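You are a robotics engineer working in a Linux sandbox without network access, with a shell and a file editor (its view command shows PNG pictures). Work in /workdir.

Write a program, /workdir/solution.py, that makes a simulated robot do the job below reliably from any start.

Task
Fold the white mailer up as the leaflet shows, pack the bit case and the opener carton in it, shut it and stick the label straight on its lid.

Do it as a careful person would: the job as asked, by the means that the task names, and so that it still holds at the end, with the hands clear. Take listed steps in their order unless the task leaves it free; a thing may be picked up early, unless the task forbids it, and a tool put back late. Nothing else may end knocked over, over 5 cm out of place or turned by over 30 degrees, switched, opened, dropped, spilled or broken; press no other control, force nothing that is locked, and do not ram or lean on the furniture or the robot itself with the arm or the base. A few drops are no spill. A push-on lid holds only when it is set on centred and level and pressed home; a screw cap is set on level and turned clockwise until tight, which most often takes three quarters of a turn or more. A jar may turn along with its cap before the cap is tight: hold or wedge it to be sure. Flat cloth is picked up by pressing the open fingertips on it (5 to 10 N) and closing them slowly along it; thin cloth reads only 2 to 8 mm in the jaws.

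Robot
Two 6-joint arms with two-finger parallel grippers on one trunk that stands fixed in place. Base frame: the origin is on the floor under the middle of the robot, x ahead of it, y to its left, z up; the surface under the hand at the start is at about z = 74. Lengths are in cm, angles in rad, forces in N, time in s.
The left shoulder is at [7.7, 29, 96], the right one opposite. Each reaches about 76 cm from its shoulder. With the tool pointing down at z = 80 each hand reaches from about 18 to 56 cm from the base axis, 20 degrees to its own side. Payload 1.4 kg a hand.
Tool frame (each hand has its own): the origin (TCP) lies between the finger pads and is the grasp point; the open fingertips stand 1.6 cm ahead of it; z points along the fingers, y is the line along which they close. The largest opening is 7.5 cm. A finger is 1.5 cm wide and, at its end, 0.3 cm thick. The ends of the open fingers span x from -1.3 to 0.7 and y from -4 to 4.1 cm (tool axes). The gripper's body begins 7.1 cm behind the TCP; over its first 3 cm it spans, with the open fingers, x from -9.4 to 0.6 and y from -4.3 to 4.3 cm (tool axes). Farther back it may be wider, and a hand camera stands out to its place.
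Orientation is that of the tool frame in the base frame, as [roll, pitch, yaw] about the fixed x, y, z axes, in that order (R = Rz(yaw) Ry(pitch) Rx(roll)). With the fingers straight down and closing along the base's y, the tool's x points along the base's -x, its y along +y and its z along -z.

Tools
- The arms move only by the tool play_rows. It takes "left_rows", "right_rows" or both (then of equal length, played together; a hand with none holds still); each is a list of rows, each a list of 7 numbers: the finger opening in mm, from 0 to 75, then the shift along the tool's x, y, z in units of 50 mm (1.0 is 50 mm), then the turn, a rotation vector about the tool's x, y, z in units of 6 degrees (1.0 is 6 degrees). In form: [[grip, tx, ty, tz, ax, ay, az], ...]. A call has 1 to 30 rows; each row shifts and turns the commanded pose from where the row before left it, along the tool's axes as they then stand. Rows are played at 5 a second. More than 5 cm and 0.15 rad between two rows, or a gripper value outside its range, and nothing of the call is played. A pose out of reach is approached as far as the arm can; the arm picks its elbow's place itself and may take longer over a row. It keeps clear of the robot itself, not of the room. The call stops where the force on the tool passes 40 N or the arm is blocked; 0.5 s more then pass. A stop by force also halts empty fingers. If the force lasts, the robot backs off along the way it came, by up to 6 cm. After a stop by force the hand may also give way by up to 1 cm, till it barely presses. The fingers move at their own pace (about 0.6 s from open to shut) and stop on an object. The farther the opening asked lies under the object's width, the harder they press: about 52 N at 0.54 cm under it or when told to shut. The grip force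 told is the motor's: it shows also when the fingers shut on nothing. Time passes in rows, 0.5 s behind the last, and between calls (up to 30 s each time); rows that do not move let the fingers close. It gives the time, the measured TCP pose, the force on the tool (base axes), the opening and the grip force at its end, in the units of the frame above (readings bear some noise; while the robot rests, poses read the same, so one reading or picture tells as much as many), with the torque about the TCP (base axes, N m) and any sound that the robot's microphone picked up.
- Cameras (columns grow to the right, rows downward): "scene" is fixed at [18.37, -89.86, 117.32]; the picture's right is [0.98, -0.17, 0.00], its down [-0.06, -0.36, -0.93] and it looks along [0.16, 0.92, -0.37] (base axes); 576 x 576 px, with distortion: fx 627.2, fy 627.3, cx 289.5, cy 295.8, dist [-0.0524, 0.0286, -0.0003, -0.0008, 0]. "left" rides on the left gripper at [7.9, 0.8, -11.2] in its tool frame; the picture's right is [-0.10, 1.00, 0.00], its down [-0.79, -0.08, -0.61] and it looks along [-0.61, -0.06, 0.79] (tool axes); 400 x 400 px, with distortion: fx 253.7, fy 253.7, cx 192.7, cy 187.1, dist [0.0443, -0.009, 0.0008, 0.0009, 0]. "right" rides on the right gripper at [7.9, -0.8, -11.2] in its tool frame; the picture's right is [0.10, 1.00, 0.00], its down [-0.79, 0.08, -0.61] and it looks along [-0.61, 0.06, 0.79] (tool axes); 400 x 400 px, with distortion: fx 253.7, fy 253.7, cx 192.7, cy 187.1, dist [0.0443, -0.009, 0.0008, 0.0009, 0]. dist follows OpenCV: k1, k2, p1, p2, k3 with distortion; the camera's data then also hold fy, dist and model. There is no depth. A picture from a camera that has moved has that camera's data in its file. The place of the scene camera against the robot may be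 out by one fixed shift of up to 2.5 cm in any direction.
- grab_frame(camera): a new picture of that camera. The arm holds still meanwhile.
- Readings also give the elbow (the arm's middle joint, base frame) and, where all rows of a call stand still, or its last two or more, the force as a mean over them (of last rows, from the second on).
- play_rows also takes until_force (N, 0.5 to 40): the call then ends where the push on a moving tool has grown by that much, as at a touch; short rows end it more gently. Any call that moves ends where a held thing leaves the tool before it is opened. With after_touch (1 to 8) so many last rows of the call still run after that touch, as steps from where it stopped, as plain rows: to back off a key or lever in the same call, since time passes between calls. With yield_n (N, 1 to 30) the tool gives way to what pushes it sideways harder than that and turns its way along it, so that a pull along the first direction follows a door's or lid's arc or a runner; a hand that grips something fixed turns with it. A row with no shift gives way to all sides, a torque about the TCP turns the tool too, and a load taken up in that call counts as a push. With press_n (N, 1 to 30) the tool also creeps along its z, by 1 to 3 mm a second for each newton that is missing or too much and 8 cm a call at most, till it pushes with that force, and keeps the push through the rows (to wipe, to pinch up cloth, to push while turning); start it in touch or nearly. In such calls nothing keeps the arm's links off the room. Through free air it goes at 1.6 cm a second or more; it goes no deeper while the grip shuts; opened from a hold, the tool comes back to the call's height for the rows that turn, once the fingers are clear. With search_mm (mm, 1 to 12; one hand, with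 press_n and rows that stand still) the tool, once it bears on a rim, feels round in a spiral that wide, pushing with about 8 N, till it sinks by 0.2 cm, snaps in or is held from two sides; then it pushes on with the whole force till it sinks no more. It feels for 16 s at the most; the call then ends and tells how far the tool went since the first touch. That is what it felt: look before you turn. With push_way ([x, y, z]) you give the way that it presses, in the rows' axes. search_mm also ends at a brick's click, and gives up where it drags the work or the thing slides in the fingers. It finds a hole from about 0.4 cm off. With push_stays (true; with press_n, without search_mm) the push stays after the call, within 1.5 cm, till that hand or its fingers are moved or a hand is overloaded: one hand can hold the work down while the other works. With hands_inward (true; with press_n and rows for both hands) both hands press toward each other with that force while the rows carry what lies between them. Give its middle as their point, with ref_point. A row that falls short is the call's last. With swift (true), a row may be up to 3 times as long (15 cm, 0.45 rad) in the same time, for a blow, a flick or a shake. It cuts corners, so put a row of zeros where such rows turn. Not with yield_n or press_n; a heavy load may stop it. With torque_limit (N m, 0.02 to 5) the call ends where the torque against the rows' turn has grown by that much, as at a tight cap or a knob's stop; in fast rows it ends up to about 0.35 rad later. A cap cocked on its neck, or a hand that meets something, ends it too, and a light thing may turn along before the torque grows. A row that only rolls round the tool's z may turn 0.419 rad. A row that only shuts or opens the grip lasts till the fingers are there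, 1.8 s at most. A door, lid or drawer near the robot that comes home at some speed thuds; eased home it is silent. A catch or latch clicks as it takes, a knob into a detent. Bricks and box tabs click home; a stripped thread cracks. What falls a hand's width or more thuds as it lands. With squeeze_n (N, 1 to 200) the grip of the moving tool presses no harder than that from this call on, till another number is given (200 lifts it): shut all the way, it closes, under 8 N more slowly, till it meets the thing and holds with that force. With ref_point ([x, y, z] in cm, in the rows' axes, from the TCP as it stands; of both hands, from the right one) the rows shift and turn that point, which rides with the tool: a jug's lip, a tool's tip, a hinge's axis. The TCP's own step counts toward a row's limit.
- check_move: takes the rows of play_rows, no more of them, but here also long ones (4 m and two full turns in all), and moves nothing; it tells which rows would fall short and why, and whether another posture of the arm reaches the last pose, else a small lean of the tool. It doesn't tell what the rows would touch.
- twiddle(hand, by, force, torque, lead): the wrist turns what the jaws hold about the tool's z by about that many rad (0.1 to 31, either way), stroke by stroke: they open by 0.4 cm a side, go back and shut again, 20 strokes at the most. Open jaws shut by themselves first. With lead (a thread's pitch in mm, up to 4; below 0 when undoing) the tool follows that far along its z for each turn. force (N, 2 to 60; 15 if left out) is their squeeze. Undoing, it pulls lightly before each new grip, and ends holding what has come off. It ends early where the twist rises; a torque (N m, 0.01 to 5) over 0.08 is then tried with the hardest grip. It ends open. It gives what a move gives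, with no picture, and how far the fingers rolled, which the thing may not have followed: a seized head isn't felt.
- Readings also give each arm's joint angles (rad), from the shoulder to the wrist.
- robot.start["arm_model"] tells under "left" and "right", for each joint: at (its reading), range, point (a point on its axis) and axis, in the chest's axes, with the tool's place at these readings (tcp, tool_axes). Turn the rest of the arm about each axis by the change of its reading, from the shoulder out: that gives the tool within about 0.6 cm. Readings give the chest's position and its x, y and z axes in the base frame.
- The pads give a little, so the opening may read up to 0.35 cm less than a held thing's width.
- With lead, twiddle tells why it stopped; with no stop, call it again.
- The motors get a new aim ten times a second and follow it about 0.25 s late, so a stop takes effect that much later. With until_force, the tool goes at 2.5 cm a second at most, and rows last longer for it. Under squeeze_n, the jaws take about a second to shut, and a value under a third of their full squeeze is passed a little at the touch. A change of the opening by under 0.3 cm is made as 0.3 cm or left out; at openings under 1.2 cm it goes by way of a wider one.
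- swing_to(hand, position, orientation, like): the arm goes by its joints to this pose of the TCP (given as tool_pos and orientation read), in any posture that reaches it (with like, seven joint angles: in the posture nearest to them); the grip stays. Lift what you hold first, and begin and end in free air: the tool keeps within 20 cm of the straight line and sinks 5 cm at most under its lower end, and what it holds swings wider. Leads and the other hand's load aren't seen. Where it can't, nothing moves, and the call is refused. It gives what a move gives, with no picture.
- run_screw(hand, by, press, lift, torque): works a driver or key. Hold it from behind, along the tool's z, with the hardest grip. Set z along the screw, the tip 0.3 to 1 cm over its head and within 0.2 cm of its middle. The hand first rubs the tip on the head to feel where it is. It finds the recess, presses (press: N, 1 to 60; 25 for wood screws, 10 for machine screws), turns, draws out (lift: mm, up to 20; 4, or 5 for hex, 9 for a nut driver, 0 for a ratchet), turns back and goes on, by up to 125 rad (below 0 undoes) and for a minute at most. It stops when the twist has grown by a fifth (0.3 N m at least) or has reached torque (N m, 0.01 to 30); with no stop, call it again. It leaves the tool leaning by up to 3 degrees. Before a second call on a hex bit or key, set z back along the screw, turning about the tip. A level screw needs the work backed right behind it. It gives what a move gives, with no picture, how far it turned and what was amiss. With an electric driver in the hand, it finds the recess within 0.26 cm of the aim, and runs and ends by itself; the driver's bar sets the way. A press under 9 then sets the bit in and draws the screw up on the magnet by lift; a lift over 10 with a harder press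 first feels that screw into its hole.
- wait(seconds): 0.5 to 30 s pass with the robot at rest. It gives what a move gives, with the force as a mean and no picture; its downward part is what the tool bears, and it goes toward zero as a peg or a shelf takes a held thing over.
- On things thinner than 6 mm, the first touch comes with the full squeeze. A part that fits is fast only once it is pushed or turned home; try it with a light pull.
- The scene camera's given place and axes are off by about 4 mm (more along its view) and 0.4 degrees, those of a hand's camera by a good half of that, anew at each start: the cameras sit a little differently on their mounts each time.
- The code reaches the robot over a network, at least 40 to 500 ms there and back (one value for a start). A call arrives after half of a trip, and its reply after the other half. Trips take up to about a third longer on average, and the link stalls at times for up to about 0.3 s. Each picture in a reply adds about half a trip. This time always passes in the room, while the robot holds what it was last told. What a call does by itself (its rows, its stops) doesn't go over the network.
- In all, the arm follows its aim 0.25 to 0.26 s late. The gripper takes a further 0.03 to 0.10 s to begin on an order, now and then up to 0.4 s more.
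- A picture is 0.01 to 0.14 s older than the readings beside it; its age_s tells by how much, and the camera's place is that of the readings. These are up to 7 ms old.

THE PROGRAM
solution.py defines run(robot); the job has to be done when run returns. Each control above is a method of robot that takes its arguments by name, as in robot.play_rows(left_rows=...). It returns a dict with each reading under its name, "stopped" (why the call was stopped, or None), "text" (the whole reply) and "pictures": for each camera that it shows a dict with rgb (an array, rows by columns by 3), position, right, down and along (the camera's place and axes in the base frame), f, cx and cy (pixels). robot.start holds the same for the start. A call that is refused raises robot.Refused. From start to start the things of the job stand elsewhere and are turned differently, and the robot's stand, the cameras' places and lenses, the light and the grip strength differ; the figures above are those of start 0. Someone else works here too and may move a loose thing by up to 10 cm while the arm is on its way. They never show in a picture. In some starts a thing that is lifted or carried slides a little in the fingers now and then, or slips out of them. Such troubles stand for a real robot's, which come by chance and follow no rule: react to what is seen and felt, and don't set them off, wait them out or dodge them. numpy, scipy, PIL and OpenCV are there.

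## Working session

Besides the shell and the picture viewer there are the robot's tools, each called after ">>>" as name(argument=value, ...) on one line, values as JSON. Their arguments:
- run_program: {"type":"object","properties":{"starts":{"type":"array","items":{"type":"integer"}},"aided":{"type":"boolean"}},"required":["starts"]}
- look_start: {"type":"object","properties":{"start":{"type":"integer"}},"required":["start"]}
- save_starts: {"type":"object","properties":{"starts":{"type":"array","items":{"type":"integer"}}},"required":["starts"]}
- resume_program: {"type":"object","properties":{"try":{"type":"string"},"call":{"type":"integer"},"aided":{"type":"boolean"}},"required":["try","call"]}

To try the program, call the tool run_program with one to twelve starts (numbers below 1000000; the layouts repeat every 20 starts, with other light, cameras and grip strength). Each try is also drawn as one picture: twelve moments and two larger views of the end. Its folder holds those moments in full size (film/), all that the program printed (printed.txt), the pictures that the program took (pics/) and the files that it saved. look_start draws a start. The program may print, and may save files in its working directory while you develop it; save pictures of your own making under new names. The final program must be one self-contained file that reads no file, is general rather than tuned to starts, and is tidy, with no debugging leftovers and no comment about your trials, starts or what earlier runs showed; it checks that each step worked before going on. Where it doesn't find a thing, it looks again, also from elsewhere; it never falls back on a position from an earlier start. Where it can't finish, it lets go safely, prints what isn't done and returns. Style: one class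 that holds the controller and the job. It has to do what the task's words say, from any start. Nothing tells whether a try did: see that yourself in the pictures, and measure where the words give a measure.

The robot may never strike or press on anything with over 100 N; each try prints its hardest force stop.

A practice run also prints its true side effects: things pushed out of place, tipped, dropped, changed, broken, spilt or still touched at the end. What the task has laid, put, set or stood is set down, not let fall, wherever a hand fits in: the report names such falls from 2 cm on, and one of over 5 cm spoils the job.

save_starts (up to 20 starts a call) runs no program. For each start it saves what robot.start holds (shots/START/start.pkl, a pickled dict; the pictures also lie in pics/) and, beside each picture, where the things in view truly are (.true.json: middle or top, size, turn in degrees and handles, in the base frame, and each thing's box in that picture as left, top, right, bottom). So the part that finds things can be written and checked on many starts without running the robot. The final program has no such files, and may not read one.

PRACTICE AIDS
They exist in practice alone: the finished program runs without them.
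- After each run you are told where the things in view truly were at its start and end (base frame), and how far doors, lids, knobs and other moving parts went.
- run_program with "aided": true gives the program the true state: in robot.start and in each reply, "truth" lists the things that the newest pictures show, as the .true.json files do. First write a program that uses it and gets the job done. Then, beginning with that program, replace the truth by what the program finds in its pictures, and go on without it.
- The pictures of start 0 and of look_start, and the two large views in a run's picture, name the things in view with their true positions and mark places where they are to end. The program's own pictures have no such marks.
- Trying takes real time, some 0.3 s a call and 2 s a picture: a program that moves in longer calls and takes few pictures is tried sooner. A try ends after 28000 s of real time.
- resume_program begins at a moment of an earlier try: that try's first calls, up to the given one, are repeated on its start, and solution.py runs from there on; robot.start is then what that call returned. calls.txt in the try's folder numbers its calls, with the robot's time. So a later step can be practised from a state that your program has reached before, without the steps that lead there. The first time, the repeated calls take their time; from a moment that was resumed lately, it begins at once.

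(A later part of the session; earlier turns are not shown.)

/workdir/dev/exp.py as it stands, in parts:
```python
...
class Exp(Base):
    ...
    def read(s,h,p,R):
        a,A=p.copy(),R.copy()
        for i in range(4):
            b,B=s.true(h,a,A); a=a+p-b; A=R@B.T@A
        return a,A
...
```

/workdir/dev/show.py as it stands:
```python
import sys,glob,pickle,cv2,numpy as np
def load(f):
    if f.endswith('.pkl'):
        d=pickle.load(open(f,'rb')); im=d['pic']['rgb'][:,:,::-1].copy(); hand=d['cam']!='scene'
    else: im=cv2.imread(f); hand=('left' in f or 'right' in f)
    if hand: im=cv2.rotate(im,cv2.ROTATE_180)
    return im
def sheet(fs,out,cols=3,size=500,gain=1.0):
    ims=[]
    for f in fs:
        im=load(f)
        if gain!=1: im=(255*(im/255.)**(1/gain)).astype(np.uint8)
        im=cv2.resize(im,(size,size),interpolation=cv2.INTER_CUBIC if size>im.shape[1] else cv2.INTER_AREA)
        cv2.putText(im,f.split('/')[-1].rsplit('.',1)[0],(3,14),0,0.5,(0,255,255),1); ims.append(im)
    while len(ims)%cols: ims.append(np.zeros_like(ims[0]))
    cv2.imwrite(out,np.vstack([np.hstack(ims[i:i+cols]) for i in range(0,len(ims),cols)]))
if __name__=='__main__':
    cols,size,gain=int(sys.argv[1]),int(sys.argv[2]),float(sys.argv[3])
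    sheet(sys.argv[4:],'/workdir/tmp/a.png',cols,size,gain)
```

```bash
cd /workdir; cat solution.py; echo -----; cat dev/pipe.py; echo -----; cat dev/ex2.py
```

```text
import sys; sys.path.insert(0,'/workdir/dev')
from pipe import *
def run(robot):
    b=Ex(robot,11,'roll'); b.quiet=('Lwing',); b.lenient=True; b.todo('roll'); h=L
    setframe(b,b.truth['white mailer']['centre'],-1)
    def J(P1,P2):
        w,g=b.jaws(h,P1,P2,pitch=25,X=-1.5); b.mv(h,w,g=g,step=0.5); b.snap('r')
    J((5.2,3.8),(10.2,3.4)); J((6.0,3.2),(10.2,3.0)); J((6.4,3.0),(10.1,2.8))
    b.todo('half')
    b.mv(R,wallp(R,62,0),g=40); b.snap('let go')
    Q=lambda a,Y=6.5,**k:lidq(b,R,a,11,Y,62,**k)
    b.go(R,wallp(R,62,r=8,Y=8),([-4,-17,12],ori(90,55,0)),Q(68,16,side=0),g=45)
    b.mv(R,Q(68,side=0),step=1.5); b.snap('round')
    for a in (80,90,97): b.mv(R,Q(a),step=1); b.snap(f'lid {a}')
    b.mv(R,Q(85,side=0),step=1); b.snap('slack')
    b.mv(R,Q(85,16,side=0),step=1.5); b.snap('out'); b.pic(R)
    b.todo('ratchet')
-----
from ex2 import *
rad=np.radians
L,R=H
def lidp(b,a,r,Y,p,tilt,g=75,side=1,F=0):
    o=Ry(90-a)@ori(-90,p,0)@Rx(tilt)
    return b.fin([5.4+r*np.cos(rad(a)),Y,0.13+r*np.sin(rad(a))],o,side,g),o,[0,0,-F]
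K=np.array([(0,11.6,10.3,112,-22),(15,11.5,9,105,-18),(30,11.5,8,92,-14),(45,11.8,7,78,-10),(60,12.8,6.3,58,-4),(73,13.6,6,38,0)])
def KK(a): return [np.interp(a,K[:,0],K[:,i]) for i in range(5)]
def stepB(b):
    o=ori(22,0,-68); F=lambda p,o=o:b.fin(p,o,1,75)
    b.mv(L,([17,15,8],None),(F([15.5,16,5]),o),(F([15.5,15,1.5]),o),g=75,free=True)
    oh=ori(65,40,0)
    b.go(R,(b.tip[R][0]+[-2,0,4],None),([-1,-4,6],oh),([-1,-4,2],oh),g=50); b.mv(R,([-1,-4,0.4],oh),([-1,-4,0.4],oh,[0,0,-24]),step=0.7)
    b.mv(L,(F([15.5,15,0.3]),o),(F([17,10.3,0.3]),o),step=0.7); b.snap('under')
    P=lambda a,F=0:lidp(b,a,14,6,32,0,0,F=F)
    b.mv(L,*[lidp(b,*KK(a)) for a in np.linspace(6,66,11)],step=2); b.snap('up')
    b.mv(L,P(86),step=2); b.snap('around')
    b.mv(L,P(86),g=0); b.snap('pinch'); b.mv(L,P(88,8))
    b.mv(R,([-1,-4,1.5],oh),([-2,-10,10],oh),([-4,-26,16],ori(30,15,0)),free=True); b.snap('left')
def stepE(b):
    P=lambda a,F=0:lidp(b,a,14,6,32,0,0,F=F)
    b.mv(L,*[P(a,9) for a in np.linspace(92,120,6)],step=1.5); b.snap('120')
    b.mv(L,*[P(a,8) for a in np.linspace(124,142,5)],step=1.5); b.snap('142'); b.pic('scene')
    b.upd(b.robot.wait(seconds=6)); b.angles('held')
    b.mv(L,*[P(a,5) for a in np.linspace(135,82,9)],step=2); b.snap('82')
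def stepT(b):
    P=lambda a,F=0:lidp(b,a,14,6,32,0,0,F=F)
    b.mv(L,P(80),g=14); b.snap('loose')
    b.mv(L,lidp(b,72,13.3,6,46,0,14,-1),step=2); b.snap('72')
    b.mv(L,*[lidp(b,*KK(a),g=14,side=-1) for a in np.linspace(62,45,4)],step=2); b.snap('45')
    b.mv(L,*[lidp(b,*KK(a),g=30,side=-1) for a in np.linspace(45,22,4)],g=30,step=2); b.snap('22')
    b.mv(L,(b.tip[L][0]+[-2,9,1],None),step=1.5); b.snap('out')
    b.go(L,([10,26,16],ori(0,10,-20))); b.pic('scene'); b.angles('tipped'); log({k:(v['centre'],v.get('yaw')) for k,v in b.truth.items() if k in('white mailer','lid','front wall','back wall')})
def setframe(b,c,a):
    old=(b.c.copy(),b.a); b.c=np.array([c[0],c[1],74.]); b.a=a; Q=Rz(old[1]-a)
    b.tip={h:(Rz(-a)@(old[0]-b.c)+Q@t[0],Q@t[1]) for h,t in b.tip.items()}
def wallp(h,th,F=0,X=-5.4,z=0.13,Y=4.5,p=35,r=3.2):
    a=rad(th); sg=SG[h]
    return np.array([X,sg*Y,z])+r*np.array([-np.cos(a),0,np.sin(a)]),Ry(th-90)@ori(-90*sg,p,0),[0,0,-F]
def stepD(b):
    m=b.truth['white mailer']; a=m['yaw']+90; t=m['tilt']
    setframe(b,np.array(m['centre'])+Rz(a)@[5.4*np.cos(rad(t))-5.4,0,0],a)
    W=lambda t,r=3.2,F=0,th=None:wallp(R,t if th is None else th,F,5.4-10.8*np.cos(rad(t)),0.13+10.8*np.sin(rad(t)),r=r)
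    b.mv(R,([-6,-16,22],ori(60,30,-10)),W(t,9),g=55,free=True)
    b.mv(R,W(t),step=1.5); b.snap('around'); b.mv(R,W(t),g=0); b.snap('pinched')
    b.mv(R,W(55),step=1.5)
    setframe(b,(37,2),0)
    b.mv(R,W(55),step=1.5); b.snap('moved')
    b.mv(R,*[W(x,th=55+(55-x)*0.3,F=min(3,(55-x)/5)) for x in np.linspace(50,0,8)],step=1.5); b.snap('down')
    b.mv(R,*[wallp(R,x,8) for x in np.linspace(75,104,5)],step=1.5); b.snap('104')
    b.mv(R,wallp(R,97,12),wallp(R,92,15)); b.snap('92'); b.pic('scene')
def mo(h,y,p,r): return ori(SG[h]*y,p,SG[h]*r)
def earp(h,k,th,e,rho=3.4,r=3.4,off=0.6):
    n=('L' if h==L else 'R')+('bear' if k>0 else 'fear')
    return pt({'front':th,'back':th,n:e},n,[k*(5.4+r),SG[h]*(9+rho),-off])
def stepEars(b,h,back=67):
    sg=SG[h]; m=lambda x,y,z:np.array([x,sg*y,z])
    o=mo(h,15,25,-52); o2=mo(h,25,35,-35); P=lambda e,th,**k:earp(h,1,th,e,**k)
    b.go(h,(m(9,22,10),o),(P(-18,back)+m(0,4,0.5),o),(P(-18,back),o),g=0)
    b.mv(h,*[(P(e,th),o) for e,th in ((0,75),(20,82),(40,84),(60,84),(80,84))],(P(105,84),mo(h,20,30,-43)),(P(132,84),o2),step=1.2); b.snap('bear')
    b.upd(b.robot.wait(seconds=3))
    b.mv(h,(P(105,84),mo(h,20,30,-43)),(P(75,84),o),(P(55,84),o),(P(55,84)+m(0,4,3),o),step=1.5,free=True); b.snap('  rel')
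    o=mo(h,-75,40,-5); P=lambda e,**k:earp(h,-1,90,e,**k)
    b.go(h,(m(-3,20,11),mo(h,-30,30,-25)),(P(-18)+m(0,4,3),o),(P(-18),o))
    b.mv(h,*[(P(e),o) for e in np.linspace(0,132,8)],step=1.2); b.snap('fear')
    b.upd(b.robot.wait(seconds=3))
    b.mv(h,*[(P(e),o) for e in (105,80,55)],(P(55)+m(0,4,4),o),step=1.5,free=True); b.snap('  rel'); b.pic('scene')
OTH={L:R,R:L}
def flapp(b,h,y,z,pitch=0,roll=-25,g=0,X=-1.5):
    o=mo(h,0,pitch,roll); return b.fin([X,SG[h]*y,z],o,-SG[h],g)+[0,SG[h]*0.3,0],o
def stepScoop(b,h,lean=68):
    k=OTH[h]; F=lambda *a,**kw:flapp(b,h,*a,**kw)
    b.mv(k,wallp(k,80,6),wallp(k,62,0),wallp(k,62,0,z=3.6)); b.snap('lifted')
    b.go(h,F(24,9,0,-30),F(25,3,0,-50),F(24,1.0,0,-50),g=0)
    b.mv(h,F(20.3,0.9,0,-50),step=1); b.snap('under')
    b.mv(k,wallp(k,64,0),wallp(k,lean,15),step=1); b.snap('down')
    b.mv(h,F(19.8,1.8,0,-48),F(19,3,0,-42),F(17.8,4.8,5,-36),F(15.8,6.8,12,-30),step=1.2); b.snap('a')
    b.mv(h,F(13,8.7,18),step=1.2); b.snap('b')
def stepHalf(b,h):
    F=lambda *a:flapp(b,h,*a,g=65)
    b.mv(h,F(12,9,18,-20),g=65,step=1.2)
    b.mv(h,F(10,9.7,22,-15),F(7.5,9.7,25,-20),step=1.2); b.snap('c')
    b.mv(h,F(5.3,8.6,25,-22),F(4.0,7.0,25,-22),step=1.2); b.snap('d')
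    for P1,P2 in (((4.0,5.8),(9.8,4.3)),((4.6,4.4),(9.7,3.7))):
        w,g=b.jaws(h,P1,P2,pitch=25,X=-1.5); b.mv(h,w,g=g,step=0.5); b.snap('r')
def lidq(b,h,a,r,Y,p,g=45,side=1,F=0):
    sg=SG[h]; o=Ry(90-a)@ori(-90*sg,p,0)
    return b.fin([5.4+r*np.cos(rad(a)),sg*Y,0.13+r*np.sin(rad(a))],o,side*sg,g),o,[0,0,-F]
-----
from exp import *
from bm import *
import os
class Count:
    def __init__(s,r): s._r=r; s.n=0; s.start=r.start; s.Refused=r.Refused
    def __getattr__(s,k):
        f=getattr(s._r,k)
        def g(**kw): s.n+=1; return f(**kw)
        return g
class Ex(Exp):
    def __init__(s,robot,start,frm=None):
        super().__init__(Count(robot),start); s.A={}; s.frm=frm; s.shots=[]
        if frm:
            d=pickle.load(open(f'/workdir/tmp/st_{frm}.pkl','rb')); s.robot.n=d.pop('calls'); s.__dict__.update(d)
    def todo(s,name):
        if s.frm==name: s.frm=None; return True
        if s.frm: return False
        pickle.dump(dict(cmd=s.cmd,grip=s.grip,truth=s.truth,tip=s.tip,c=s.c,a=s.a,calls=s.robot.n),open(f'/workdir/tmp/st_{name}.pkl','wb'))
        log('==',name,os.path.basename(os.getcwd()),'call',s.robot.n); return True
    def ang(s):
        return {k:s.truth[v]['now'] for k,v in NAME.items() if v in s.truth}
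    def angles(s,tag=''):
        m=s.truth['white mailer']
        log('   ',tag,' '.join(f'{k}={v:.0f}' for k,v in s.ang().items() if abs(v)>1.4),'| box',Rz(-s.a)@(m['centre']-s.c),round(m['yaw']+90-s.a),m['tilt'])
    def parts(s,h,tip=None):
        p,R=(tip or s.where(h))[:2]; R=Rz(s.a)@R; p=s.c+Rz(s.a)@p-R@[0,0,1.6]
        return [(a-s.c)@Rz(s.a) for a in hand(h,p,R,s.r[h+'_opening'])]
    def snap(s,tag):
        s.angles(tag); s.shots.append((tag,s.ang(),{h:s.parts(h) for h in H})); pickle.dump(s.shots,open('snaps.pkl','wb'))
    def two(s,W,G={},step=2.5,**kw):
        ok=s.play({h:s.mk(h,w,step) for h,w in W.items()},G,quiet=True,**kw)
        for h in W:
            if not ok: s.tip[h]=s.where(h)
            p,R=s.where(h); log(f"[{s.r['clock']:.1f}]",h,'tip',p,'err',p-s.tip[h][0],'F',Rz(-s.a)@s.r[h+'_contact_force'],s.r[h+'_opening'])
    def low(s,o,g=0): return abs(o[2,0])*0.6+abs(o[2,1])*(0.3+g/20)
    def hold(s,h,x,y,o,d=1.0,g=0,via=()):
        s.mv(h,*via,([x,y,2.0],o),g=g,free=True)
        s.mv(h,[x,y,0.26+s.low(o,g)-d],step=0.6)
    def press(s,h,x,y,o,N=25,via=()):
        s.mv(h,*via,([x,y,2.0],o),g=0,free=True); p=[x,y,0.1+s.low(o,0)]
        s.mv(h,(p,o),(p,o,[0,0,-N]),step=0.7)
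    def lift(s,h,edge,u,o,L_,pre,top,g=60):
        edge=np.array([*edge,0.]);u=np.array([*u,0.]); side=np.sign(o[:,1]@u)
        F=lambda p: s.fin(p,o,side,g)-o@[0.6*np.sign(-o[2,0])*min(1,abs(o[2,0])*10),0,0]
        s.mv(h,(F(edge+0.6*u+[0,0,4]),o),(F(edge+0.6*u+[0,0,1.2]),o),g=g,free=True)
        z0=F(edge)[2]
        s.mv(h,F(edge+0.6*u+[0,0,-0.7]),step=0.5)
        z=s.where(h)[0][2]-z0+0.12; log('z',round(z,2))
        s.mv(h,(F(edge+0.6*u+[0,0,z]),None),(F(edge-pre*u+[0,0,z]),None),step=0.5); s.snap('pushed')
        W=[(F(edge-L_*u+(L_-pre)*(u*np.cos(a))+EZ*np.sin(a)*(L_-pre*0.2)+[0,0,z]),None) for a in np.radians([1.5,3,4.5,6,8,*np.linspace(8,top,7)[1:]])]
        s.mv(h,*W,step=1.2); s.snap('lifted')
        s.d(h,(pre+2.5)*u+[0,0,1.5]); s.angles('released')
    def ear(s,h,n,o,top=105,r=3.3,rho=3.4,via=()):
        sg=SG[h]; A=s.ang(); k=-1 if 'fear' in n else 1
        P=lambda e,rho=rho:pt({**A,n:e},n,[k*(5.4+r),sg*(9+rho),-0.55])
        s.mv(h,*via,(P(-20)+[0,sg*4,6],o),(P(-20),o),g=0,free=True)
        s.mv(h,*[(P(e),o) for e in np.linspace(-10,top,8)],step=1.5); s.snap(n)
        s.mv(h,*[(P(e),o) for e in np.linspace(top,25,4)],(P(25)+[0,sg*3,5],o),step=2,free=True); s.angles('  rel')
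    def jaws(s,h,P1,P2,yaw=0,pitch=0,X=0):
        """(Y,z) of the inner faces of the inner and the outer fingertip"""
        sg=SG[h]; d=np.subtract(P2,P1); c=np.add(P1,P2)/2
        return ([X,sg*c[0],c[1]],Rx(sg*np.degrees(np.arctan2(d[1],d[0])))@ori(sg*yaw,pitch,0)),10*np.hypot(*d)
    def ear2(s,h,k,o,via=()):
        sg=SG[h]; P=lambda x,y,z:([k*x,sg*y,z],o)
        s.mv(h,*via,P(8.3,17,7),P(8.3,12.3,1.8),g=0,free=True)
        s.mv(h,P(4.5,12.5,2.0),P(3.0,11.3,2.5),P(2.8,9.3,3.2),P(3.4,7.6,3.6),step=1.2); s.snap('ear')
        s.mv(h,P(3.4,10,3.6),P(4,14,4),P(4,16,9),step=2,free=True); s.angles('  rel')
    def upd(s,r):
        super().upd(r)
        if r.get('truth'): s.fresh={t['name'].replace('white mailer ','') for t in r['truth']}
    def angles(s,tag=''):
        m=s.truth['white mailer']; f=lambda k:'' if NAME[k] in s.fresh else '?'
        log('   ',tag,' '.join(f'{k}={v:.0f}{f(k)}' for k,v in s.ang().items() if (abs(v)>1.4 and k not in s.quiet) or k in s.show),'| box',Rz(-s.a)@(m['centre']-s.c),round(m['yaw']+90-s.a),m['tilt'])
    quiet=();show=()
    def go(s,h,*ways,g=None,A=None,**kw):
        """free move with a clearance report"""
        g0=s.grip[h] if g is None else g; A={**s.ang(),**(A or {})}; a=s.tip[h]; worst={}
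        for b in ways:
            b=(np.array(b[0],float),a[1] if b[1] is None else b[1])
            for p,R in s.seg(a,b,int(np.linalg.norm(b[0]-a[0])/2)+1):
                Q=Rz(s.a)@R; parts=[(x-s.c)@Rz(s.a) for x in hand(h,s.c+Rz(s.a)@p-Q@[0,0,1.6],Q,g0/10)]
                for n,(w,d) in clear(parts,A,0.5).items():
                    if d<worst.get(n,(9,))[0]: worst[n]=(float(d),w,p.round())
            a=b
        if worst: log('   near',worst)
        return s.mv(h,*ways,g=g,free=True,**kw)
    def ear2(s,h,k,o,via=()):
        sg=SG[h]; P=lambda x,y,z:([k*x,sg*y,z],o)
        s.go(h,*via,P(10,16,7),P(10,11.9,2.0),g=0)
        s.mv(h,P(4.8,12.2,2.0),P(3.0,11.3,2.5),P(2.8,9.3,3.2),P(3.4,7.6,3.6),step=1.2); s.snap('ear')
        s.mv(h,P(3.4,10,3.6),P(4,14,4),P(4,16,9),step=2); s.angles('  rel')
```

```bash
cd /workdir; cat dev/exp.py; echo -----; cat dev/base.py; echo -----; cat dev/kin.py; echo -----; cat dev/bm.py
```

```text
from base import *
import builtins,base
_log=open('log.txt','w')
def log(*a): builtins.print(*a,file=_log,flush=True)
base.print=log
def grav(h,q):
    p,R,P,A=afk(h,q,True)
    ms=[(1.4,(P[1]+P[2])/2,1),(1.0,(P[2]+P[3])/2,2),(0.45,(P[3]+P[4])/2,3),(0.4,P[4]+R@[0,0,2],4),(0.6,P[4]+R@[0.5,0,9],5)]
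    return np.array([sum(np.cross(c-P[j],[0,0,-9.81*m])@A[j] for m,c,k in ms if k>=j)/100 for j in range(6)])
class Halt(Exception): pass
KJ=np.array([200,300,250,30,15,15.])
FR={0:([29.2,-3.4,74],8.6),3:([36.9,-8.0,74],-7.7),11:([37.8,2.7,74],2.8)}
class Exp(Base):
    lenient=False
    """poses are fingertip poses in the box frame"""
    def __init__(s,robot,start=0):
        super().__init__(robot); M=pickle.load(open('/workdir/tmp/models.pkl','rb')); s.x={h:M[start,h] for h in H}
        s.c=np.array(FR[start][0],float); s.a=FR[start][1]
        s.tip={h:s.where(h) for h in H}
    def true(s,h,p,R):
        x=s.x[h]; q=aik(h,p,R)[0]; p,R=afk(h,q+x[:6]+x[12:18]*grav(h,q)); c=np.array([35,0,74.]); Q=rv(x[21:24])
        return Q@(p-c)+c+x[18:21],Q@R
    def read(s,h,p,R):
        a,A=p.copy(),R.copy()
        for i in range(4):
            b,B=s.true(h,a,A); a=a+p-b; A=R@B.T@A
        return a,A
    def where(s,h):
        p,R=s.true(h,*pose(s.r,h)); Q=Rz(-s.a)
        return Q@(p+R@[0,0,1.6]-s.c),Q@R
    def tocmd(s,h,p,R,F=None):
        R=Rz(s.a)@R; p,R=s.read(h,s.c+Rz(s.a)@p-R@[0,0,1.6],R)
        if F is None or not np.any(F): return p,R
        q=aik(h,p,R)[0]; _,_,P,A=afk(h,q,True)
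        return afk(h,q+np.cross(A,p+R@[0,0,1.6]-P)@(Rz(s.a)@F)/100/KJ)
    def mk(s,h,ways,step):
        out=[];a=s.tip[h]; f0=a[2] if len(a)>2 else np.zeros(3)
        for b in ways:
            f=np.array(b[2] if len(b)>2 else [0,0,0],float)
            b=(np.array(b[0],float),a[1] if b[1] is None else b[1])
            n=int(max(1,np.ceil(np.linalg.norm(b[0]-a[0])/step-1e-6),np.ceil((np.linalg.norm(logR(a[1].T@b[1]))+0.012*np.linalg.norm(f-f0))/0.11-1e-6),np.ceil(np.linalg.norm(f-f0)/5)))
            out+=[(*w,f0+(f-f0)*(i+1)/n) for i,w in enumerate(s.seg(a,b,n))]; a=(*b,f); f0=f
        s.tip[h]=a; out=[s.tocmd(h,*w) for w in out]
        m=min(aik(h,*w)[1] for w in out)
        if m<0.02: log('!!! reach',h,m,np.degrees(aik(h,*min(out,key=lambda w:aik(h,*w)[1]))[0]))
        return out
    def mv(s,h,*ways,g=None,step=2.5,free=False,**kw):
        if not isinstance(ways[0],tuple): ways=[(ways[0],ways[1] if len(ways)>1 else None)]
        ok=s.play({h:s.mk(h,ways,step)},{h:g},quiet=True,**kw)
        if not ok: s.tip[h]=s.where(h)
        p,R=s.where(h); log(f"[{s.r['clock']:.1f}]",h,'tip',p,'err',p-s.tip[h][0],np.degrees(logR(R@s.tip[h][1].T)).round(),'F',(Rz(-s.a)@s.r[h+'_contact_force']).round(),s.r[h+'_opening'])
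        if not ok and not s.lenient: raise Halt()
        if free:
            p,R=pose(s.r,h); s.cmd[h]=(s.cmd[h][0]+0.6*(p-s.cmd[h][0]),rv(0.6*logR(R@s.cmd[h][1].T))@s.cmd[h][1])
        return ok
    def d(s,h,d,**kw): return s.mv(h,s.tip[h][0]+np.array(d,float),**kw)
    def angles(s,tag=''):
        m=s.truth['white mailer']
        log('   ',tag,{n.replace('left ','L').replace('right ','R').replace(' wall',''):t['now'] for n,t in s.truth.items() if 'now' in t and abs(t['now'])>0.4},'box',Rz(-s.a)@(m['centre']-s.c),round(m['yaw']+90-s.a),m['tilt'])

    def fin(s,p,R,side,g):
        """tip-centre position that puts the inner edge of the finger on tool side +-y at p"""
        return np.array(p,float)-R@[0,side*g/20,0]
    def hold(s,h,x,y,o,d=0.8,g=0):
        s.mv(h,[x,y,6],o,g=g,free=True)
        s.mv(h,[x,y,1.4],free=True)
        z0=max(abs(o[2,0])*0.6+abs(o[2,1])*(0.2+g/20),0)
        s.mv(h,[x,y,0.26+z0-d],step=0.4)
    def reframe(s):
        m=s.truth['white mailer']; s.c=np.array([*m['centre'][:2],74.])
        if abs(m['yaw']+90-s.a)>0.7: s.a=m['yaw']+90
        s.tip={h:s.where(h) for h in H}
-----
import numpy as np, time, pickle, json, cv2
from kin import *
np.set_printoptions(suppress=True,precision=2,linewidth=200)
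H=('left','right')
def pose(r,h):
    return np.array(r[h+'_tool_pos'],float), Rot.from_euler('xyz',r[h+'_orientation']).as_matrix()
def ori(yaw=0,pitch=0,roll=0):
    """fingers down; yaw about vertical, pitch>0 fingers point towards local +x, roll>0 towards local +y"""
    return Rz(yaw)@Ry(-pitch)@Rx(roll)@DOWN
class Base:
    def __init__(s,robot):
        s.robot=robot; s.r=robot.start
        s.cmd={h:pose(s.r,h) for h in H}
        s.grip={h:75. for h in H}
        st=pickle.load(open('/workdir/shots/0/start.pkl','rb'))
        s.arm={h:Arm(st['arm_model'][h]) for h in H}
        s.truth={}; s.upd(s.r); s.n=0; s.log=[]
    def upd(s,r):
        for t in r.get('truth') or []: s.truth[t['name'].replace('white mailer ','')]=t
    def q(s,h): return np.array(s.r[h+'_joint angles'])[IDX]
    def seg(s,a,b,n):
        w=logR(a[1].T@b[1])
        return [(a[0]+(b[0]-a[0])*i/n,a[1]@rv(w*i/n)) for i in range(1,n+1)]
    def path(s,h,ways,step=2.5,turn=0.12):
        out=[];a=s.cmd[h]
        for b in ways:
            b=(np.array(b[0],float),a[1] if b[1] is None else b[1])
            n=int(max(1,np.ceil(np.linalg.norm(b[0]-a[0])/step-1e-6),np.ceil(np.linalg.norm(logR(a[1].T@b[1]))/turn-1e-6)))
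            out+=s.seg(a,b,n); a=b
        return out
    def play(s,paths,grips={},quiet=False,**kw):
        n=max(len(p) for p in paths.values())
        paths={h:list(p)+[p[-1]]*(n-len(p)) for h,p in paths.items()}
        for h,g in grips.items():
            if g is not None: s.grip[h]=g
        for k in range(0,n,30):
            args={}
            for h,p in paths.items():
                a=s.cmd[h];rows=[]
                for b in p[k:k+30]:
                    rows.append([float(s.grip[h]),*map(float,a[1].T@(b[0]-a[0])/5),*map(float,np.degrees(logR(a[1].T@b[1]))/6)]); a=b
                args[h+'_rows']=rows; s.cmd[h]=a
            s.r=s.robot.play_rows(**args,**kw); s.upd(s.r)
            odd=[l for l in s.r['text'].split('\n') if not l.startswith(('left_','right_','chest','clock')) and 'joints allow' not in l]
            odd=[l[:110] for l in odd if not l.startswith('stops so far') and 'changed by as much' not in l]
            s.log.append((dict(s.cmd),{k:v for k,v in s.r.items() if k not in('pictures','text')})); pickle.dump(s.log,open('calls.pkl','wb'))
            for h in paths:
                p,R=pose(s.r,h)
                if not quiet or odd: print(f"[{s.r['clock']:.1f}] {h} cmd",s.cmd[h][0],'err',p-s.cmd[h][0],'rot',np.degrees(logR(R@s.cmd[h][1].T)).round(1),'F',s.r[h+'_contact_force'],'open',s.r[h+'_opening'],odd or '')
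            if s.r['stopped'] or any('out of reach' in l for l in odd):
                for h in paths: s.cmd[h]=pose(s.r,h)
                return False
        return True
    def go(s,h,p,R=None,g=None,step=2.5,**kw):
        return s.play({h:s.path(h,[(p,R)],step)},{h:g},**kw)
    def rel(s,h,d,**kw): return s.go(h,s.cmd[h][0]+np.array(d,float),**kw)
    def pic(s,c,name=None):
        g=s.robot.grab_frame(camera=c); s.upd(g); P=g['pictures'][c]
        s.n+=1
        pickle.dump(dict(pic=P,cam=c,r={k:v for k,v in s.r.items() if k!='pictures'},truth=s.truth,cmd=s.cmd),open(f'p{s.n:02d}_{name or c}.pkl','wb'))
        return P
    def frame(s):
        m=s.truth['white mailer']; c=np.array(m['centre']); c[2]=74.
        a=m['yaw']+90
        a=(a+90)%180-90
        return c,a
    def angles(s):
        print('   angles',{n:t['now'] for n,t in s.truth.items() if 'now' in t and abs(t['now'])>0.4},s.truth['white mailer']['centre'],s.truth['white mailer']['yaw'],s.truth['white mailer']['tilt'])
-----
import numpy as np
from scipy.spatial.transform import Rotation as Rot
def rv(v): return Rot.from_rotvec(v).as_matrix()
def logR(R): return Rot.from_matrix(R).as_rotvec()
def Rx(d): return rv([np.radians(d),0,0])
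def Ry(d): return rv([0,np.radians(d),0])
def Rz(d): return rv([0,0,np.radians(d)])
DOWN=np.diag([-1.,1,-1])
IDX=[0,1,3,4,5,6]
def axrot(a,t):
    K=np.array([[0,-a[2],a[1]],[a[2],0,-a[0]],[-a[1],a[0],0]])
    return np.eye(3)+np.sin(t)*K+(1-np.cos(t))*K@K
class Arm:
    def __init__(s,m,chest=(0,0,96.)):
        s.at=np.array(m['at'])[IDX]; s.rng=np.array(m['range'])[IDX]
        s.pt=np.array(m['point'])[IDX]+chest; s.ax=np.array(m['axis'])[IDX]
        s.ax/=np.linalg.norm(s.ax,axis=1)[:,None]
        s.tcp=np.array(m['tcp'])+chest
        u,_,v=np.linalg.svd(np.array(m['tool_axes']).T); s.R=u@v
    def fk(s,q,full=False):
        R=np.eye(3); t=np.zeros(3); P=[];A=[]
        for i in range(6):
            P.append(R@s.pt[i]+t); A.append(R@s.ax[i])
            Q=axrot(s.ax[i],q[i]-s.at[i])
            t=t+R@(s.pt[i]-Q@s.pt[i]); R=R@Q
        p=R@s.tcp+t
        if full: return p,R@s.R,np.array(P),np.array(A)
        return p,R@s.R
    def jac(s,q):
        p,R,P,A=s.fk(q,True)
        return p,R,np.vstack([np.cross(A,p-P).T,A.T])
    def ik(s,p,R,q0=None,it=60):
        q=np.array(s.at if q0 is None else q0,float)
        W=np.array([1,1,1,20,20,20.])
        for i in range(it):
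            pp,RR,J=s.jac(q)
            e=np.r_[p-pp,logR(R@RR.T)]*W
            if np.linalg.norm(e)<1e-3: break
            J=J*W[:,None]
            d=np.linalg.solve(J.T@J+0.5*np.eye(6),J.T@e)
            d*=min(1,0.4/np.abs(d).max())
            q=q+d
        return q,np.linalg.norm(e),np.minimum(q-s.rng[:,0],s.rng[:,1]-q)
SG={'left':1,'right':-1}
LIM=np.array([[-2.583,3.019],[-1.536,2.059],[0.035,3.054],[-1.536,1.536],[0.035,3.107],[-2.059,2.059]])
EX,EY,EZ=np.eye(3)
def afk(h,q,full=False):
    s=SG[h]; B=np.array([6,30.*s,96]); R1=axrot(EZ,-s*q[0]); S=B+R1@[2.,0,0]
    R2=R1@axrot(EY,q[1]); E=S+R2@[0,0,26.4]
    R3=R2@axrot(EY,q[2]-np.pi/2); F=E+R3@[24.5,0,6.]
    R4=R3@axrot(EY,q[3]-np.pi/2); W=F+R4@[0,0,-7.4]
    R5=R4@axrot(EX,s*(q[4]-np.pi/2)); R=R5@axrot(EZ,s*q[5])@DOWN
    p=W+R@[4.405,0,16.63]
    if full: return p,R,np.array([B,S,E,F,W,W]),np.array([-s*EZ,R1[:,1],R1[:,1],R1[:,1],s*R4[:,0],s*R5[:,2]])
    return p,R
def aik(h,p,R):
    s=SG[h]; W=p-R@[4.405,0,16.63]-[6,30.*s,96]; th=np.arctan2(W[1],W[0])
    M=axrot(EZ,-th)@R@DOWN
    psi=np.arctan2(M[0,2],M[2,2]); a5=np.arcsin(np.clip(-M[1,2],-1,1)); a6=np.arctan2(M[1,0],M[1,1])
    r=np.hypot(W[0],W[1])-2+7.4*np.sin(psi); z=W[2]+7.4*np.cos(psi)
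    L2=np.hypot(24.5,6); d=np.hypot(r,z); c=(d*d-26.4**2-L2*L2)/(2*26.4*L2)
    b=np.arccos(np.clip(c,-1,1))
    q2=np.arctan2(r,z)-np.arctan2(L2*np.sin(b),26.4+L2*np.cos(b))
    q3=b-np.arctan2(24.5,6)+np.pi/2
    q=np.array([-s*th,q2,q3,psi-q2-q3+np.pi,s*a5+np.pi/2,s*a6])
    m=min(np.minimum(q-LIM[:,0],LIM[:,1]-q).min(),b-0.25 if c<1 else -0.25-(c-1))
    return q,m
-----
from hm import *
def sym(p): return p+[(x,-y) for x,y in p[::-1]]
PAN={'base':(None,None,None,sym([(-5.4,9.33),(5.4,9.33)])),
 'front':('base',(-5.4,0),(0,1),sym([(-11.6,9.0),(-5.4,9.0)])),
 'back':('base',(5.4,0),(0,-1),sym([(5.4,9.0),(11.72,9.0)])),
 'lid':('back',(11.72,0),(0,-1),sym([(11.72,8.15),(22.15,8.15)])),
 'tuck':('lid',(22.15,0),(0,-1),sym([(22.15,7.75),(25.6,7.75),(26.7,7.45),(27.55,6.6),(27.85,5.5)]))}
for n,s in (('L',1),('R',-1)):
    m=lambda p:[(x,s*y) for x,y in p]
    PAN[n+'fear']=('front',(0,s*9.0),(s,0),m([(-11.45,9),(-11.35,11.3),(-9.95,13.75),(-6.1,13.75),(-5.75,13.4),(-5.75,9)]))
    PAN[n+'bear']=('back',(0,s*9.0),(s,0),m([(11.55,9),(11.4,11.4),(9.95,13.75),(6.1,13.75),(5.75,13.4),(5.75,9)]))
    PAN[n+'wing']=('lid',(0,s*8.15),(s,0),m([(12.05,8.15),(12.05,9.0),(12.35,9.9),(13.1,11.0),(14.4,12.2),(16.5,13.5),(19.6,13.5),(21.55,8.15)]))
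    PAN[n+'outer']=('base',(0,s*9.33),(s,0),m([(-5.55,9.33),(-5.55,15.65),(5.55,15.65),(5.55,9.33)]))
    PAN[n+'top']=(n+'outer',(0,s*15.65),(s,0),m([(-5.2,15.65),(-5.2,16.32),(5.2,16.32),(5.2,15.65)]))
    PAN[n+'inner']=(n+'top',(0,s*16.32),(s,0),m([(-5.2,16.32),(-4.85,22.25),(4.85,22.25),(5.2,16.32)]))
NAME={'front':'front wall','back':'back wall','lid':'lid','tuck':'tuck flap'}
for n,w in (('L','left '),('R','right ')):
    NAME.update({n+'fear':w+'front ear',n+'bear':w+'back ear',n+'wing':w+'lid wing',n+'outer':w+'outer wall',n+'top':w+'wall top',n+'inner':w+'inner wall'})
def frames(A):
    F={}
    for n,(par,o,ax,_) in PAN.items():
        if par is None: F[n]=(np.eye(3),np.zeros(3)); continue
        Q=axrot(np.array([*ax,0.]),np.radians(A.get(n,0))); o=np.array([*o,0.13]); R,t=F[par]
        F[n]=(R@Q,R@(o-Q@o)+t)
    return F
def pt(A,n,p):
    R,t=frames(A)[n]; return R@np.array(p,float)+t
def panels(A):
    F=frames(A)
    return {n:np.array([(x,y,z) for x,y in PAN[n][3] for z in (0,0.26)])@F[n][0].T+F[n][1] for n in PAN}
def _dense(poly):
    P=np.array(poly,float);out=[]
    for a,b in zip(P,np.roll(P,-1,0)):
        k=int(np.linalg.norm(b-a)/0.3)+1; out+=[a+(b-a)*i/k for i in range(k)]
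    g=np.mgrid[-12:28:0.4,-23:23:0.4].reshape(2,-1).T
    out+=[q for q in g if cv2.pointPolygonTest(P.astype(np.float32),(float(q[0]),float(q[1])),False)>0]
    return np.c_[out,np.full(len(out),0.13)]
DENSE={n:_dense(PAN[n][3]) for n in PAN}
PN=['tip','mid','fin','tip','mid','fin','body','j6','stalk','cam','j5','brk','j4','fore']
def clear(parts,A,lim=0.6):
    F=frames(A); out={}
    E=[ConvexHull(a).equations for a in parts]
    for n in PAN:
        P=DENSE[n]@F[n][0].T+F[n][1]
        d=[((P@e[:,:3].T+e[:,3]).max(1)).min()-0.13 for e in E]; i=int(np.argmin(d))
        if d[i]<lim: out[n]=(PN[i],round(d[i],1))
    return out
def hh(p1,p2):
    best=(9,)
    for A,B,sw in ((p1,p2,0),(p2,p1,1)):
        for i,a in enumerate(A):
            e=ConvexHull(a).equations
            for j,b in enumerate(B):
                P=np.concatenate([b*(1-t)+np.roll(b,k,0)*t for t in (0,.33,.66) for k in (1,2,4,len(b)//2)])
                d=(P@e[:,:3].T+e[:,3]).max(1).min()
                if d<best[0]: best=(round(d,1),)+((PN[j],PN[i]) if sw else (PN[i],PN[j]))
    return best
def render(objs,views=((-90,0),(180,0),(180,90),(140,30)),k=8,size=440,centre=(2,0,9)):
    """objs: (points,colour); view: azimuth of the eye, elevation"""
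    ims=[]
    for az,el in views:
        e=Rz(az)@Ry(-el)@EX; r=Rz(az)@EY; u=np.cross(e,r)
        im=np.full((size,size,3),255,np.uint8); zb=np.full((size,size),-1e9)
        for P,col in objs:
            Q=np.c_[size/2+(P-centre)@r*k,size/2-(P-centre)@u*k,(P-centre)@e*k]; Hh=ConvexHull(Q)
            for tri,eq in zip(Hh.simplices,Hh.equations):
                if eq[2]<1e-3: continue
                m=np.zeros((size,size),np.uint8); cv2.fillConvexPoly(m,np.round(Q[tri,:2]*8).astype(np.int32),1,shift=3)
                y,x=np.nonzero(m); z=np.clip(-(eq[0]*x+eq[1]*y+eq[3])/eq[2],Q[tri,2].min(),Q[tri,2].max()); w=z>zb[y,x]
                zb[y[w],x[w]]=z[w]; im[y[w],x[w]]=np.array(col)*(0.45+0.55*abs(eq[:3]@[-.35,-.45,.82]))
        ims.append(im)
    return np.hstack(ims)
```

```bash
cd /workdir; python - <<'E'
import re
s=open('dev/pipe.py').read()
s=s.replace("b.tip={h:(Rz(-a)@(old[0]-b.c)+Q@t[0],Q@t[1]) for h,t in b.tip.items()}","b.tip={h:(Rz(-a)@(old[0]-b.c)+Q@t[0],Q@t[1],*[Q@f for f in t[2:]]) for h,t in b.tip.items()}")
open('dev/pipe.py','w').write(s)
E
cat runs/047_start11/log.txt; cat sheet.sh crop.sh last.sh
```

```text
[139.6] left tip [-1.07  6.59  4.05] err [ 0.43 -1.11  0.45] [-3. -0.  0.] F [-3.  1.  5.] 5.13
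    r front=67 back=67 Lfear=110 Lbear=110 Louter=97 Ltop=50 Linner=62 | box [0.  0.  0.1] 0 0
[141.2] left tip [-1.14  7.61  3.4 ] err [ 0.36 -0.49  0.3 ] [-1. -0.  0.] F [ 0. -0.  3.] 4.26
    r front=66 back=66 Lfear=88 Lbear=88 Louter=88 Ltop=54 Linner=83 | box [0.  0.  0.1] 0 0
[142.2] left tip [-1.07  7.86  3.24] err [ 0.43 -0.39  0.34] [-1. -1.  1.] F [-0. -1.  4.] 3.52
    r front=66 back=66 Lfear=89 Lbear=89 Louter=88 Ltop=52 Linner=90 | box [0.  0.  0.1] 0 0
== half 047_start11 call 65
#!/bin/bash
# sheet.sh [snap indices]
cd /workdir; d=$(./last.sh); python3 dev/show.py 5 360 1.3 $d/p*.pkl
if [ $# -gt 0 ]; then python3 dev/snaps.py $d "$@" | sed 's/np.float64//g'; python3 -c "
import cv2,numpy as np
a=cv2.imread('tmp/a.png');b=cv2.imread('tmp/b.png');w=max(a.shape[1],b.shape[1])
cv2.imwrite('tmp/a.png',np.vstack([cv2.copyMakeBorder(i,0,0,0,w-i.shape[1],0) for i in (a,b)]))"; fi
#!/bin/bash
# crop.sh y0 y1 x0 x1 zoom cols
cd /workdir; python3 - <<EOT
import pickle,glob,cv2,numpy as np
ims=[cv2.resize(cv2.rotate(pickle.load(open(f,'rb'))['pic']['rgb'][:,:,::-1].copy(),cv2.ROTATE_180)[$1:$2,$3:$4],None,fx=$5,fy=$5,interpolation=cv2.INTER_CUBIC) for f in sorted(glob.glob('$(./last.sh)/p[0-9]*.pkl'))]
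ims=[(255*(i/255.)**0.65).astype(np.uint8) for i in ims]
while len(ims)%$6: ims.append(0*ims[0])
cv2.imwrite('tmp/a.png',np.vstack([np.hstack(ims[i:i+$6]) for i in range(0,len(ims),$6)]))
EOT
#!/bin/bash
ls -d /workdir/runs/* | sort | tail -1
```

>>> resume_program(try="045_start11", call=62, aided=true)

```text
start 11: the program ran to its end; ended at 158 s after 12 calls; force stops 0; side effects: swap box left side is still touched; swap box left inner is still touched; picture: runs/048_start11/film.png
truly, at the start (base frame, cm): white mailer middle [37.8, 2.7, 74.1], turned -87.0 degrees; bit case middle [37.4, 34.9, 74.9], turned -164.0 degrees; white mailer inside top [38.2, 2.7, 74.3], turned -87.0 degrees; opener carton middle [54.1, 35.6, 74.9], turned -175.0 degrees; label middle [50.2, -30.5, 81.5], turned -74.0 degrees; white mailer left inner wall middle [36.9, 22.1, 74.1], turned to 0.0 degrees (shut 90.0, open 0.0); white mailer left wall top middle [37.0, 18.6, 74.1], turned to 0.0 degrees (shut 90.0, open 0.0); white mailer left outer wall middle [37.2, 15.1, 74.1], turned to -0.0 degrees (shut 90.0, open 0.0); white mailer left front ear middle [28.8, 13.6, 74.1], turned to -0.0 degrees (shut 90.0, open 0.0); white mailer left back ear middle [45.6, 14.4, 74.1], turned to 0.0 degrees (shut 90.0, open 0.0); white mailer left lid wing middle [54.2, 14.0, 74.1], turned to 0.0 degrees (shut 90.0, open 0.0); white mailer front wall middle [29.3, 2.3, 74.1], turned to 0.0 degrees (shut 90.0, open 0.0); white mailer back wall middle [46.3, 3.1, 74.1], turned to -0.0 degrees (shut 90.0, open 0.0); label feeder middle [54.3, -29.3, 77.7], turned -74.0 degrees; white mailer right inner wall middle [38.7, -16.7, 74.1], turned to 0.0 degrees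 (shut 90.0, open 0.0); white mailer lid middle [54.7, 3.5, 74.1], turned to -0.0 degrees (shut 90.0, open 0.0)
truly, at the end (base frame, cm): white mailer middle [36.1, 2.0, 74.2], turned -97.0 degrees; bit case middle [37.0, 35.6, 74.9], turned -159.0 degrees; white mailer inside top [36.5, 2.0, 74.4], turned -97.0 degrees; opener carton middle [54.1, 35.6, 74.9], turned -175.0 degrees; label middle [50.2, -30.5, 81.5], turned -74.0 degrees; white mailer left inner wall middle [37.0, 9.1, 78.6], turned to 98.2 degrees (shut 90.0, open 0.0); white mailer left outer wall middle [37.2, 11.3, 77.5], turned to 88.6 degrees (shut 90.0, open 0.0); white mailer left wall top middle [37.2, 11.1, 80.8], turned to 46.5 degrees (shut 90.0, open 0.0); white mailer left front ear middle [32.8, 11.5, 78.0], turned to 88.8 degrees (shut 90.0, open 0.0); white mailer left back ear middle [41.6, 10.4, 78.0], turned to 88.8 degrees (shut 90.0, open 0.0); white mailer right lid wing middle [44.2, -9.6, 85.0], turned to -1.5 degrees (shut 90.0, open 0.0); white mailer front wall middle [29.5, 2.8, 77.1], turned to 66.4 degrees (shut 90.0, open 0.0); white mailer right back ear middle [41.3, -10.1, 76.9], turned to 0.0 degrees (shut 90.0, open 0.0); white mailer back wall middle [42.7, 1.2, 77.1], turned to 66.4 degrees (shut 90.0, open 0.0); white mailer left lid wing middle [46.0, 11.2, 85.3], turned to 16.2 degrees (shut 90.0, open 0.0); white mailer lid middle [45.4, 0.8, 85.0], turned to 7.6 degrees (shut 90.0, open 0.0)
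truly, parts that move: white mailer left inner wall turns from 90 (shut) to 0 (open) degrees: 0 at the start, 0 to 98.4 on the way, 98.2 at the end; white mailer left wall top turns from 90 (shut) to 0 (open) degrees: 0 at the start, 0 to 59.5 on the way, 46.5 at the end; white mailer left outer wall turns from 90 (shut) to 0 (open) degrees: -0 at the start, -0 to 97.1 on the way, 88.6 at the end; white mailer left front ear turns from 90 (shut) to 0 (open) degrees: -0 at the start, -0 to 110 on the way, 88.8 at the end; white mailer left back ear turns from 90 (shut) to 0 (open) degrees: 0 at the start, 0 to 110.2 on the way, 88.8 at the end; white mailer left lid wing turns from 90 (shut) to 0 (open) degrees: 0 at the start, 0 to 16.2 on the way, 16.2 at the end; white mailer front wall turns from 90 (shut) to 0 (open) degrees: 0 at the start, 0 to 66.7 on the way, 66.4 at the end; white mailer back wall turns from 90 (shut) to 0 (open) degrees: -0 at the start, -0 to 66.8 on the way, 66.4 at the end
```

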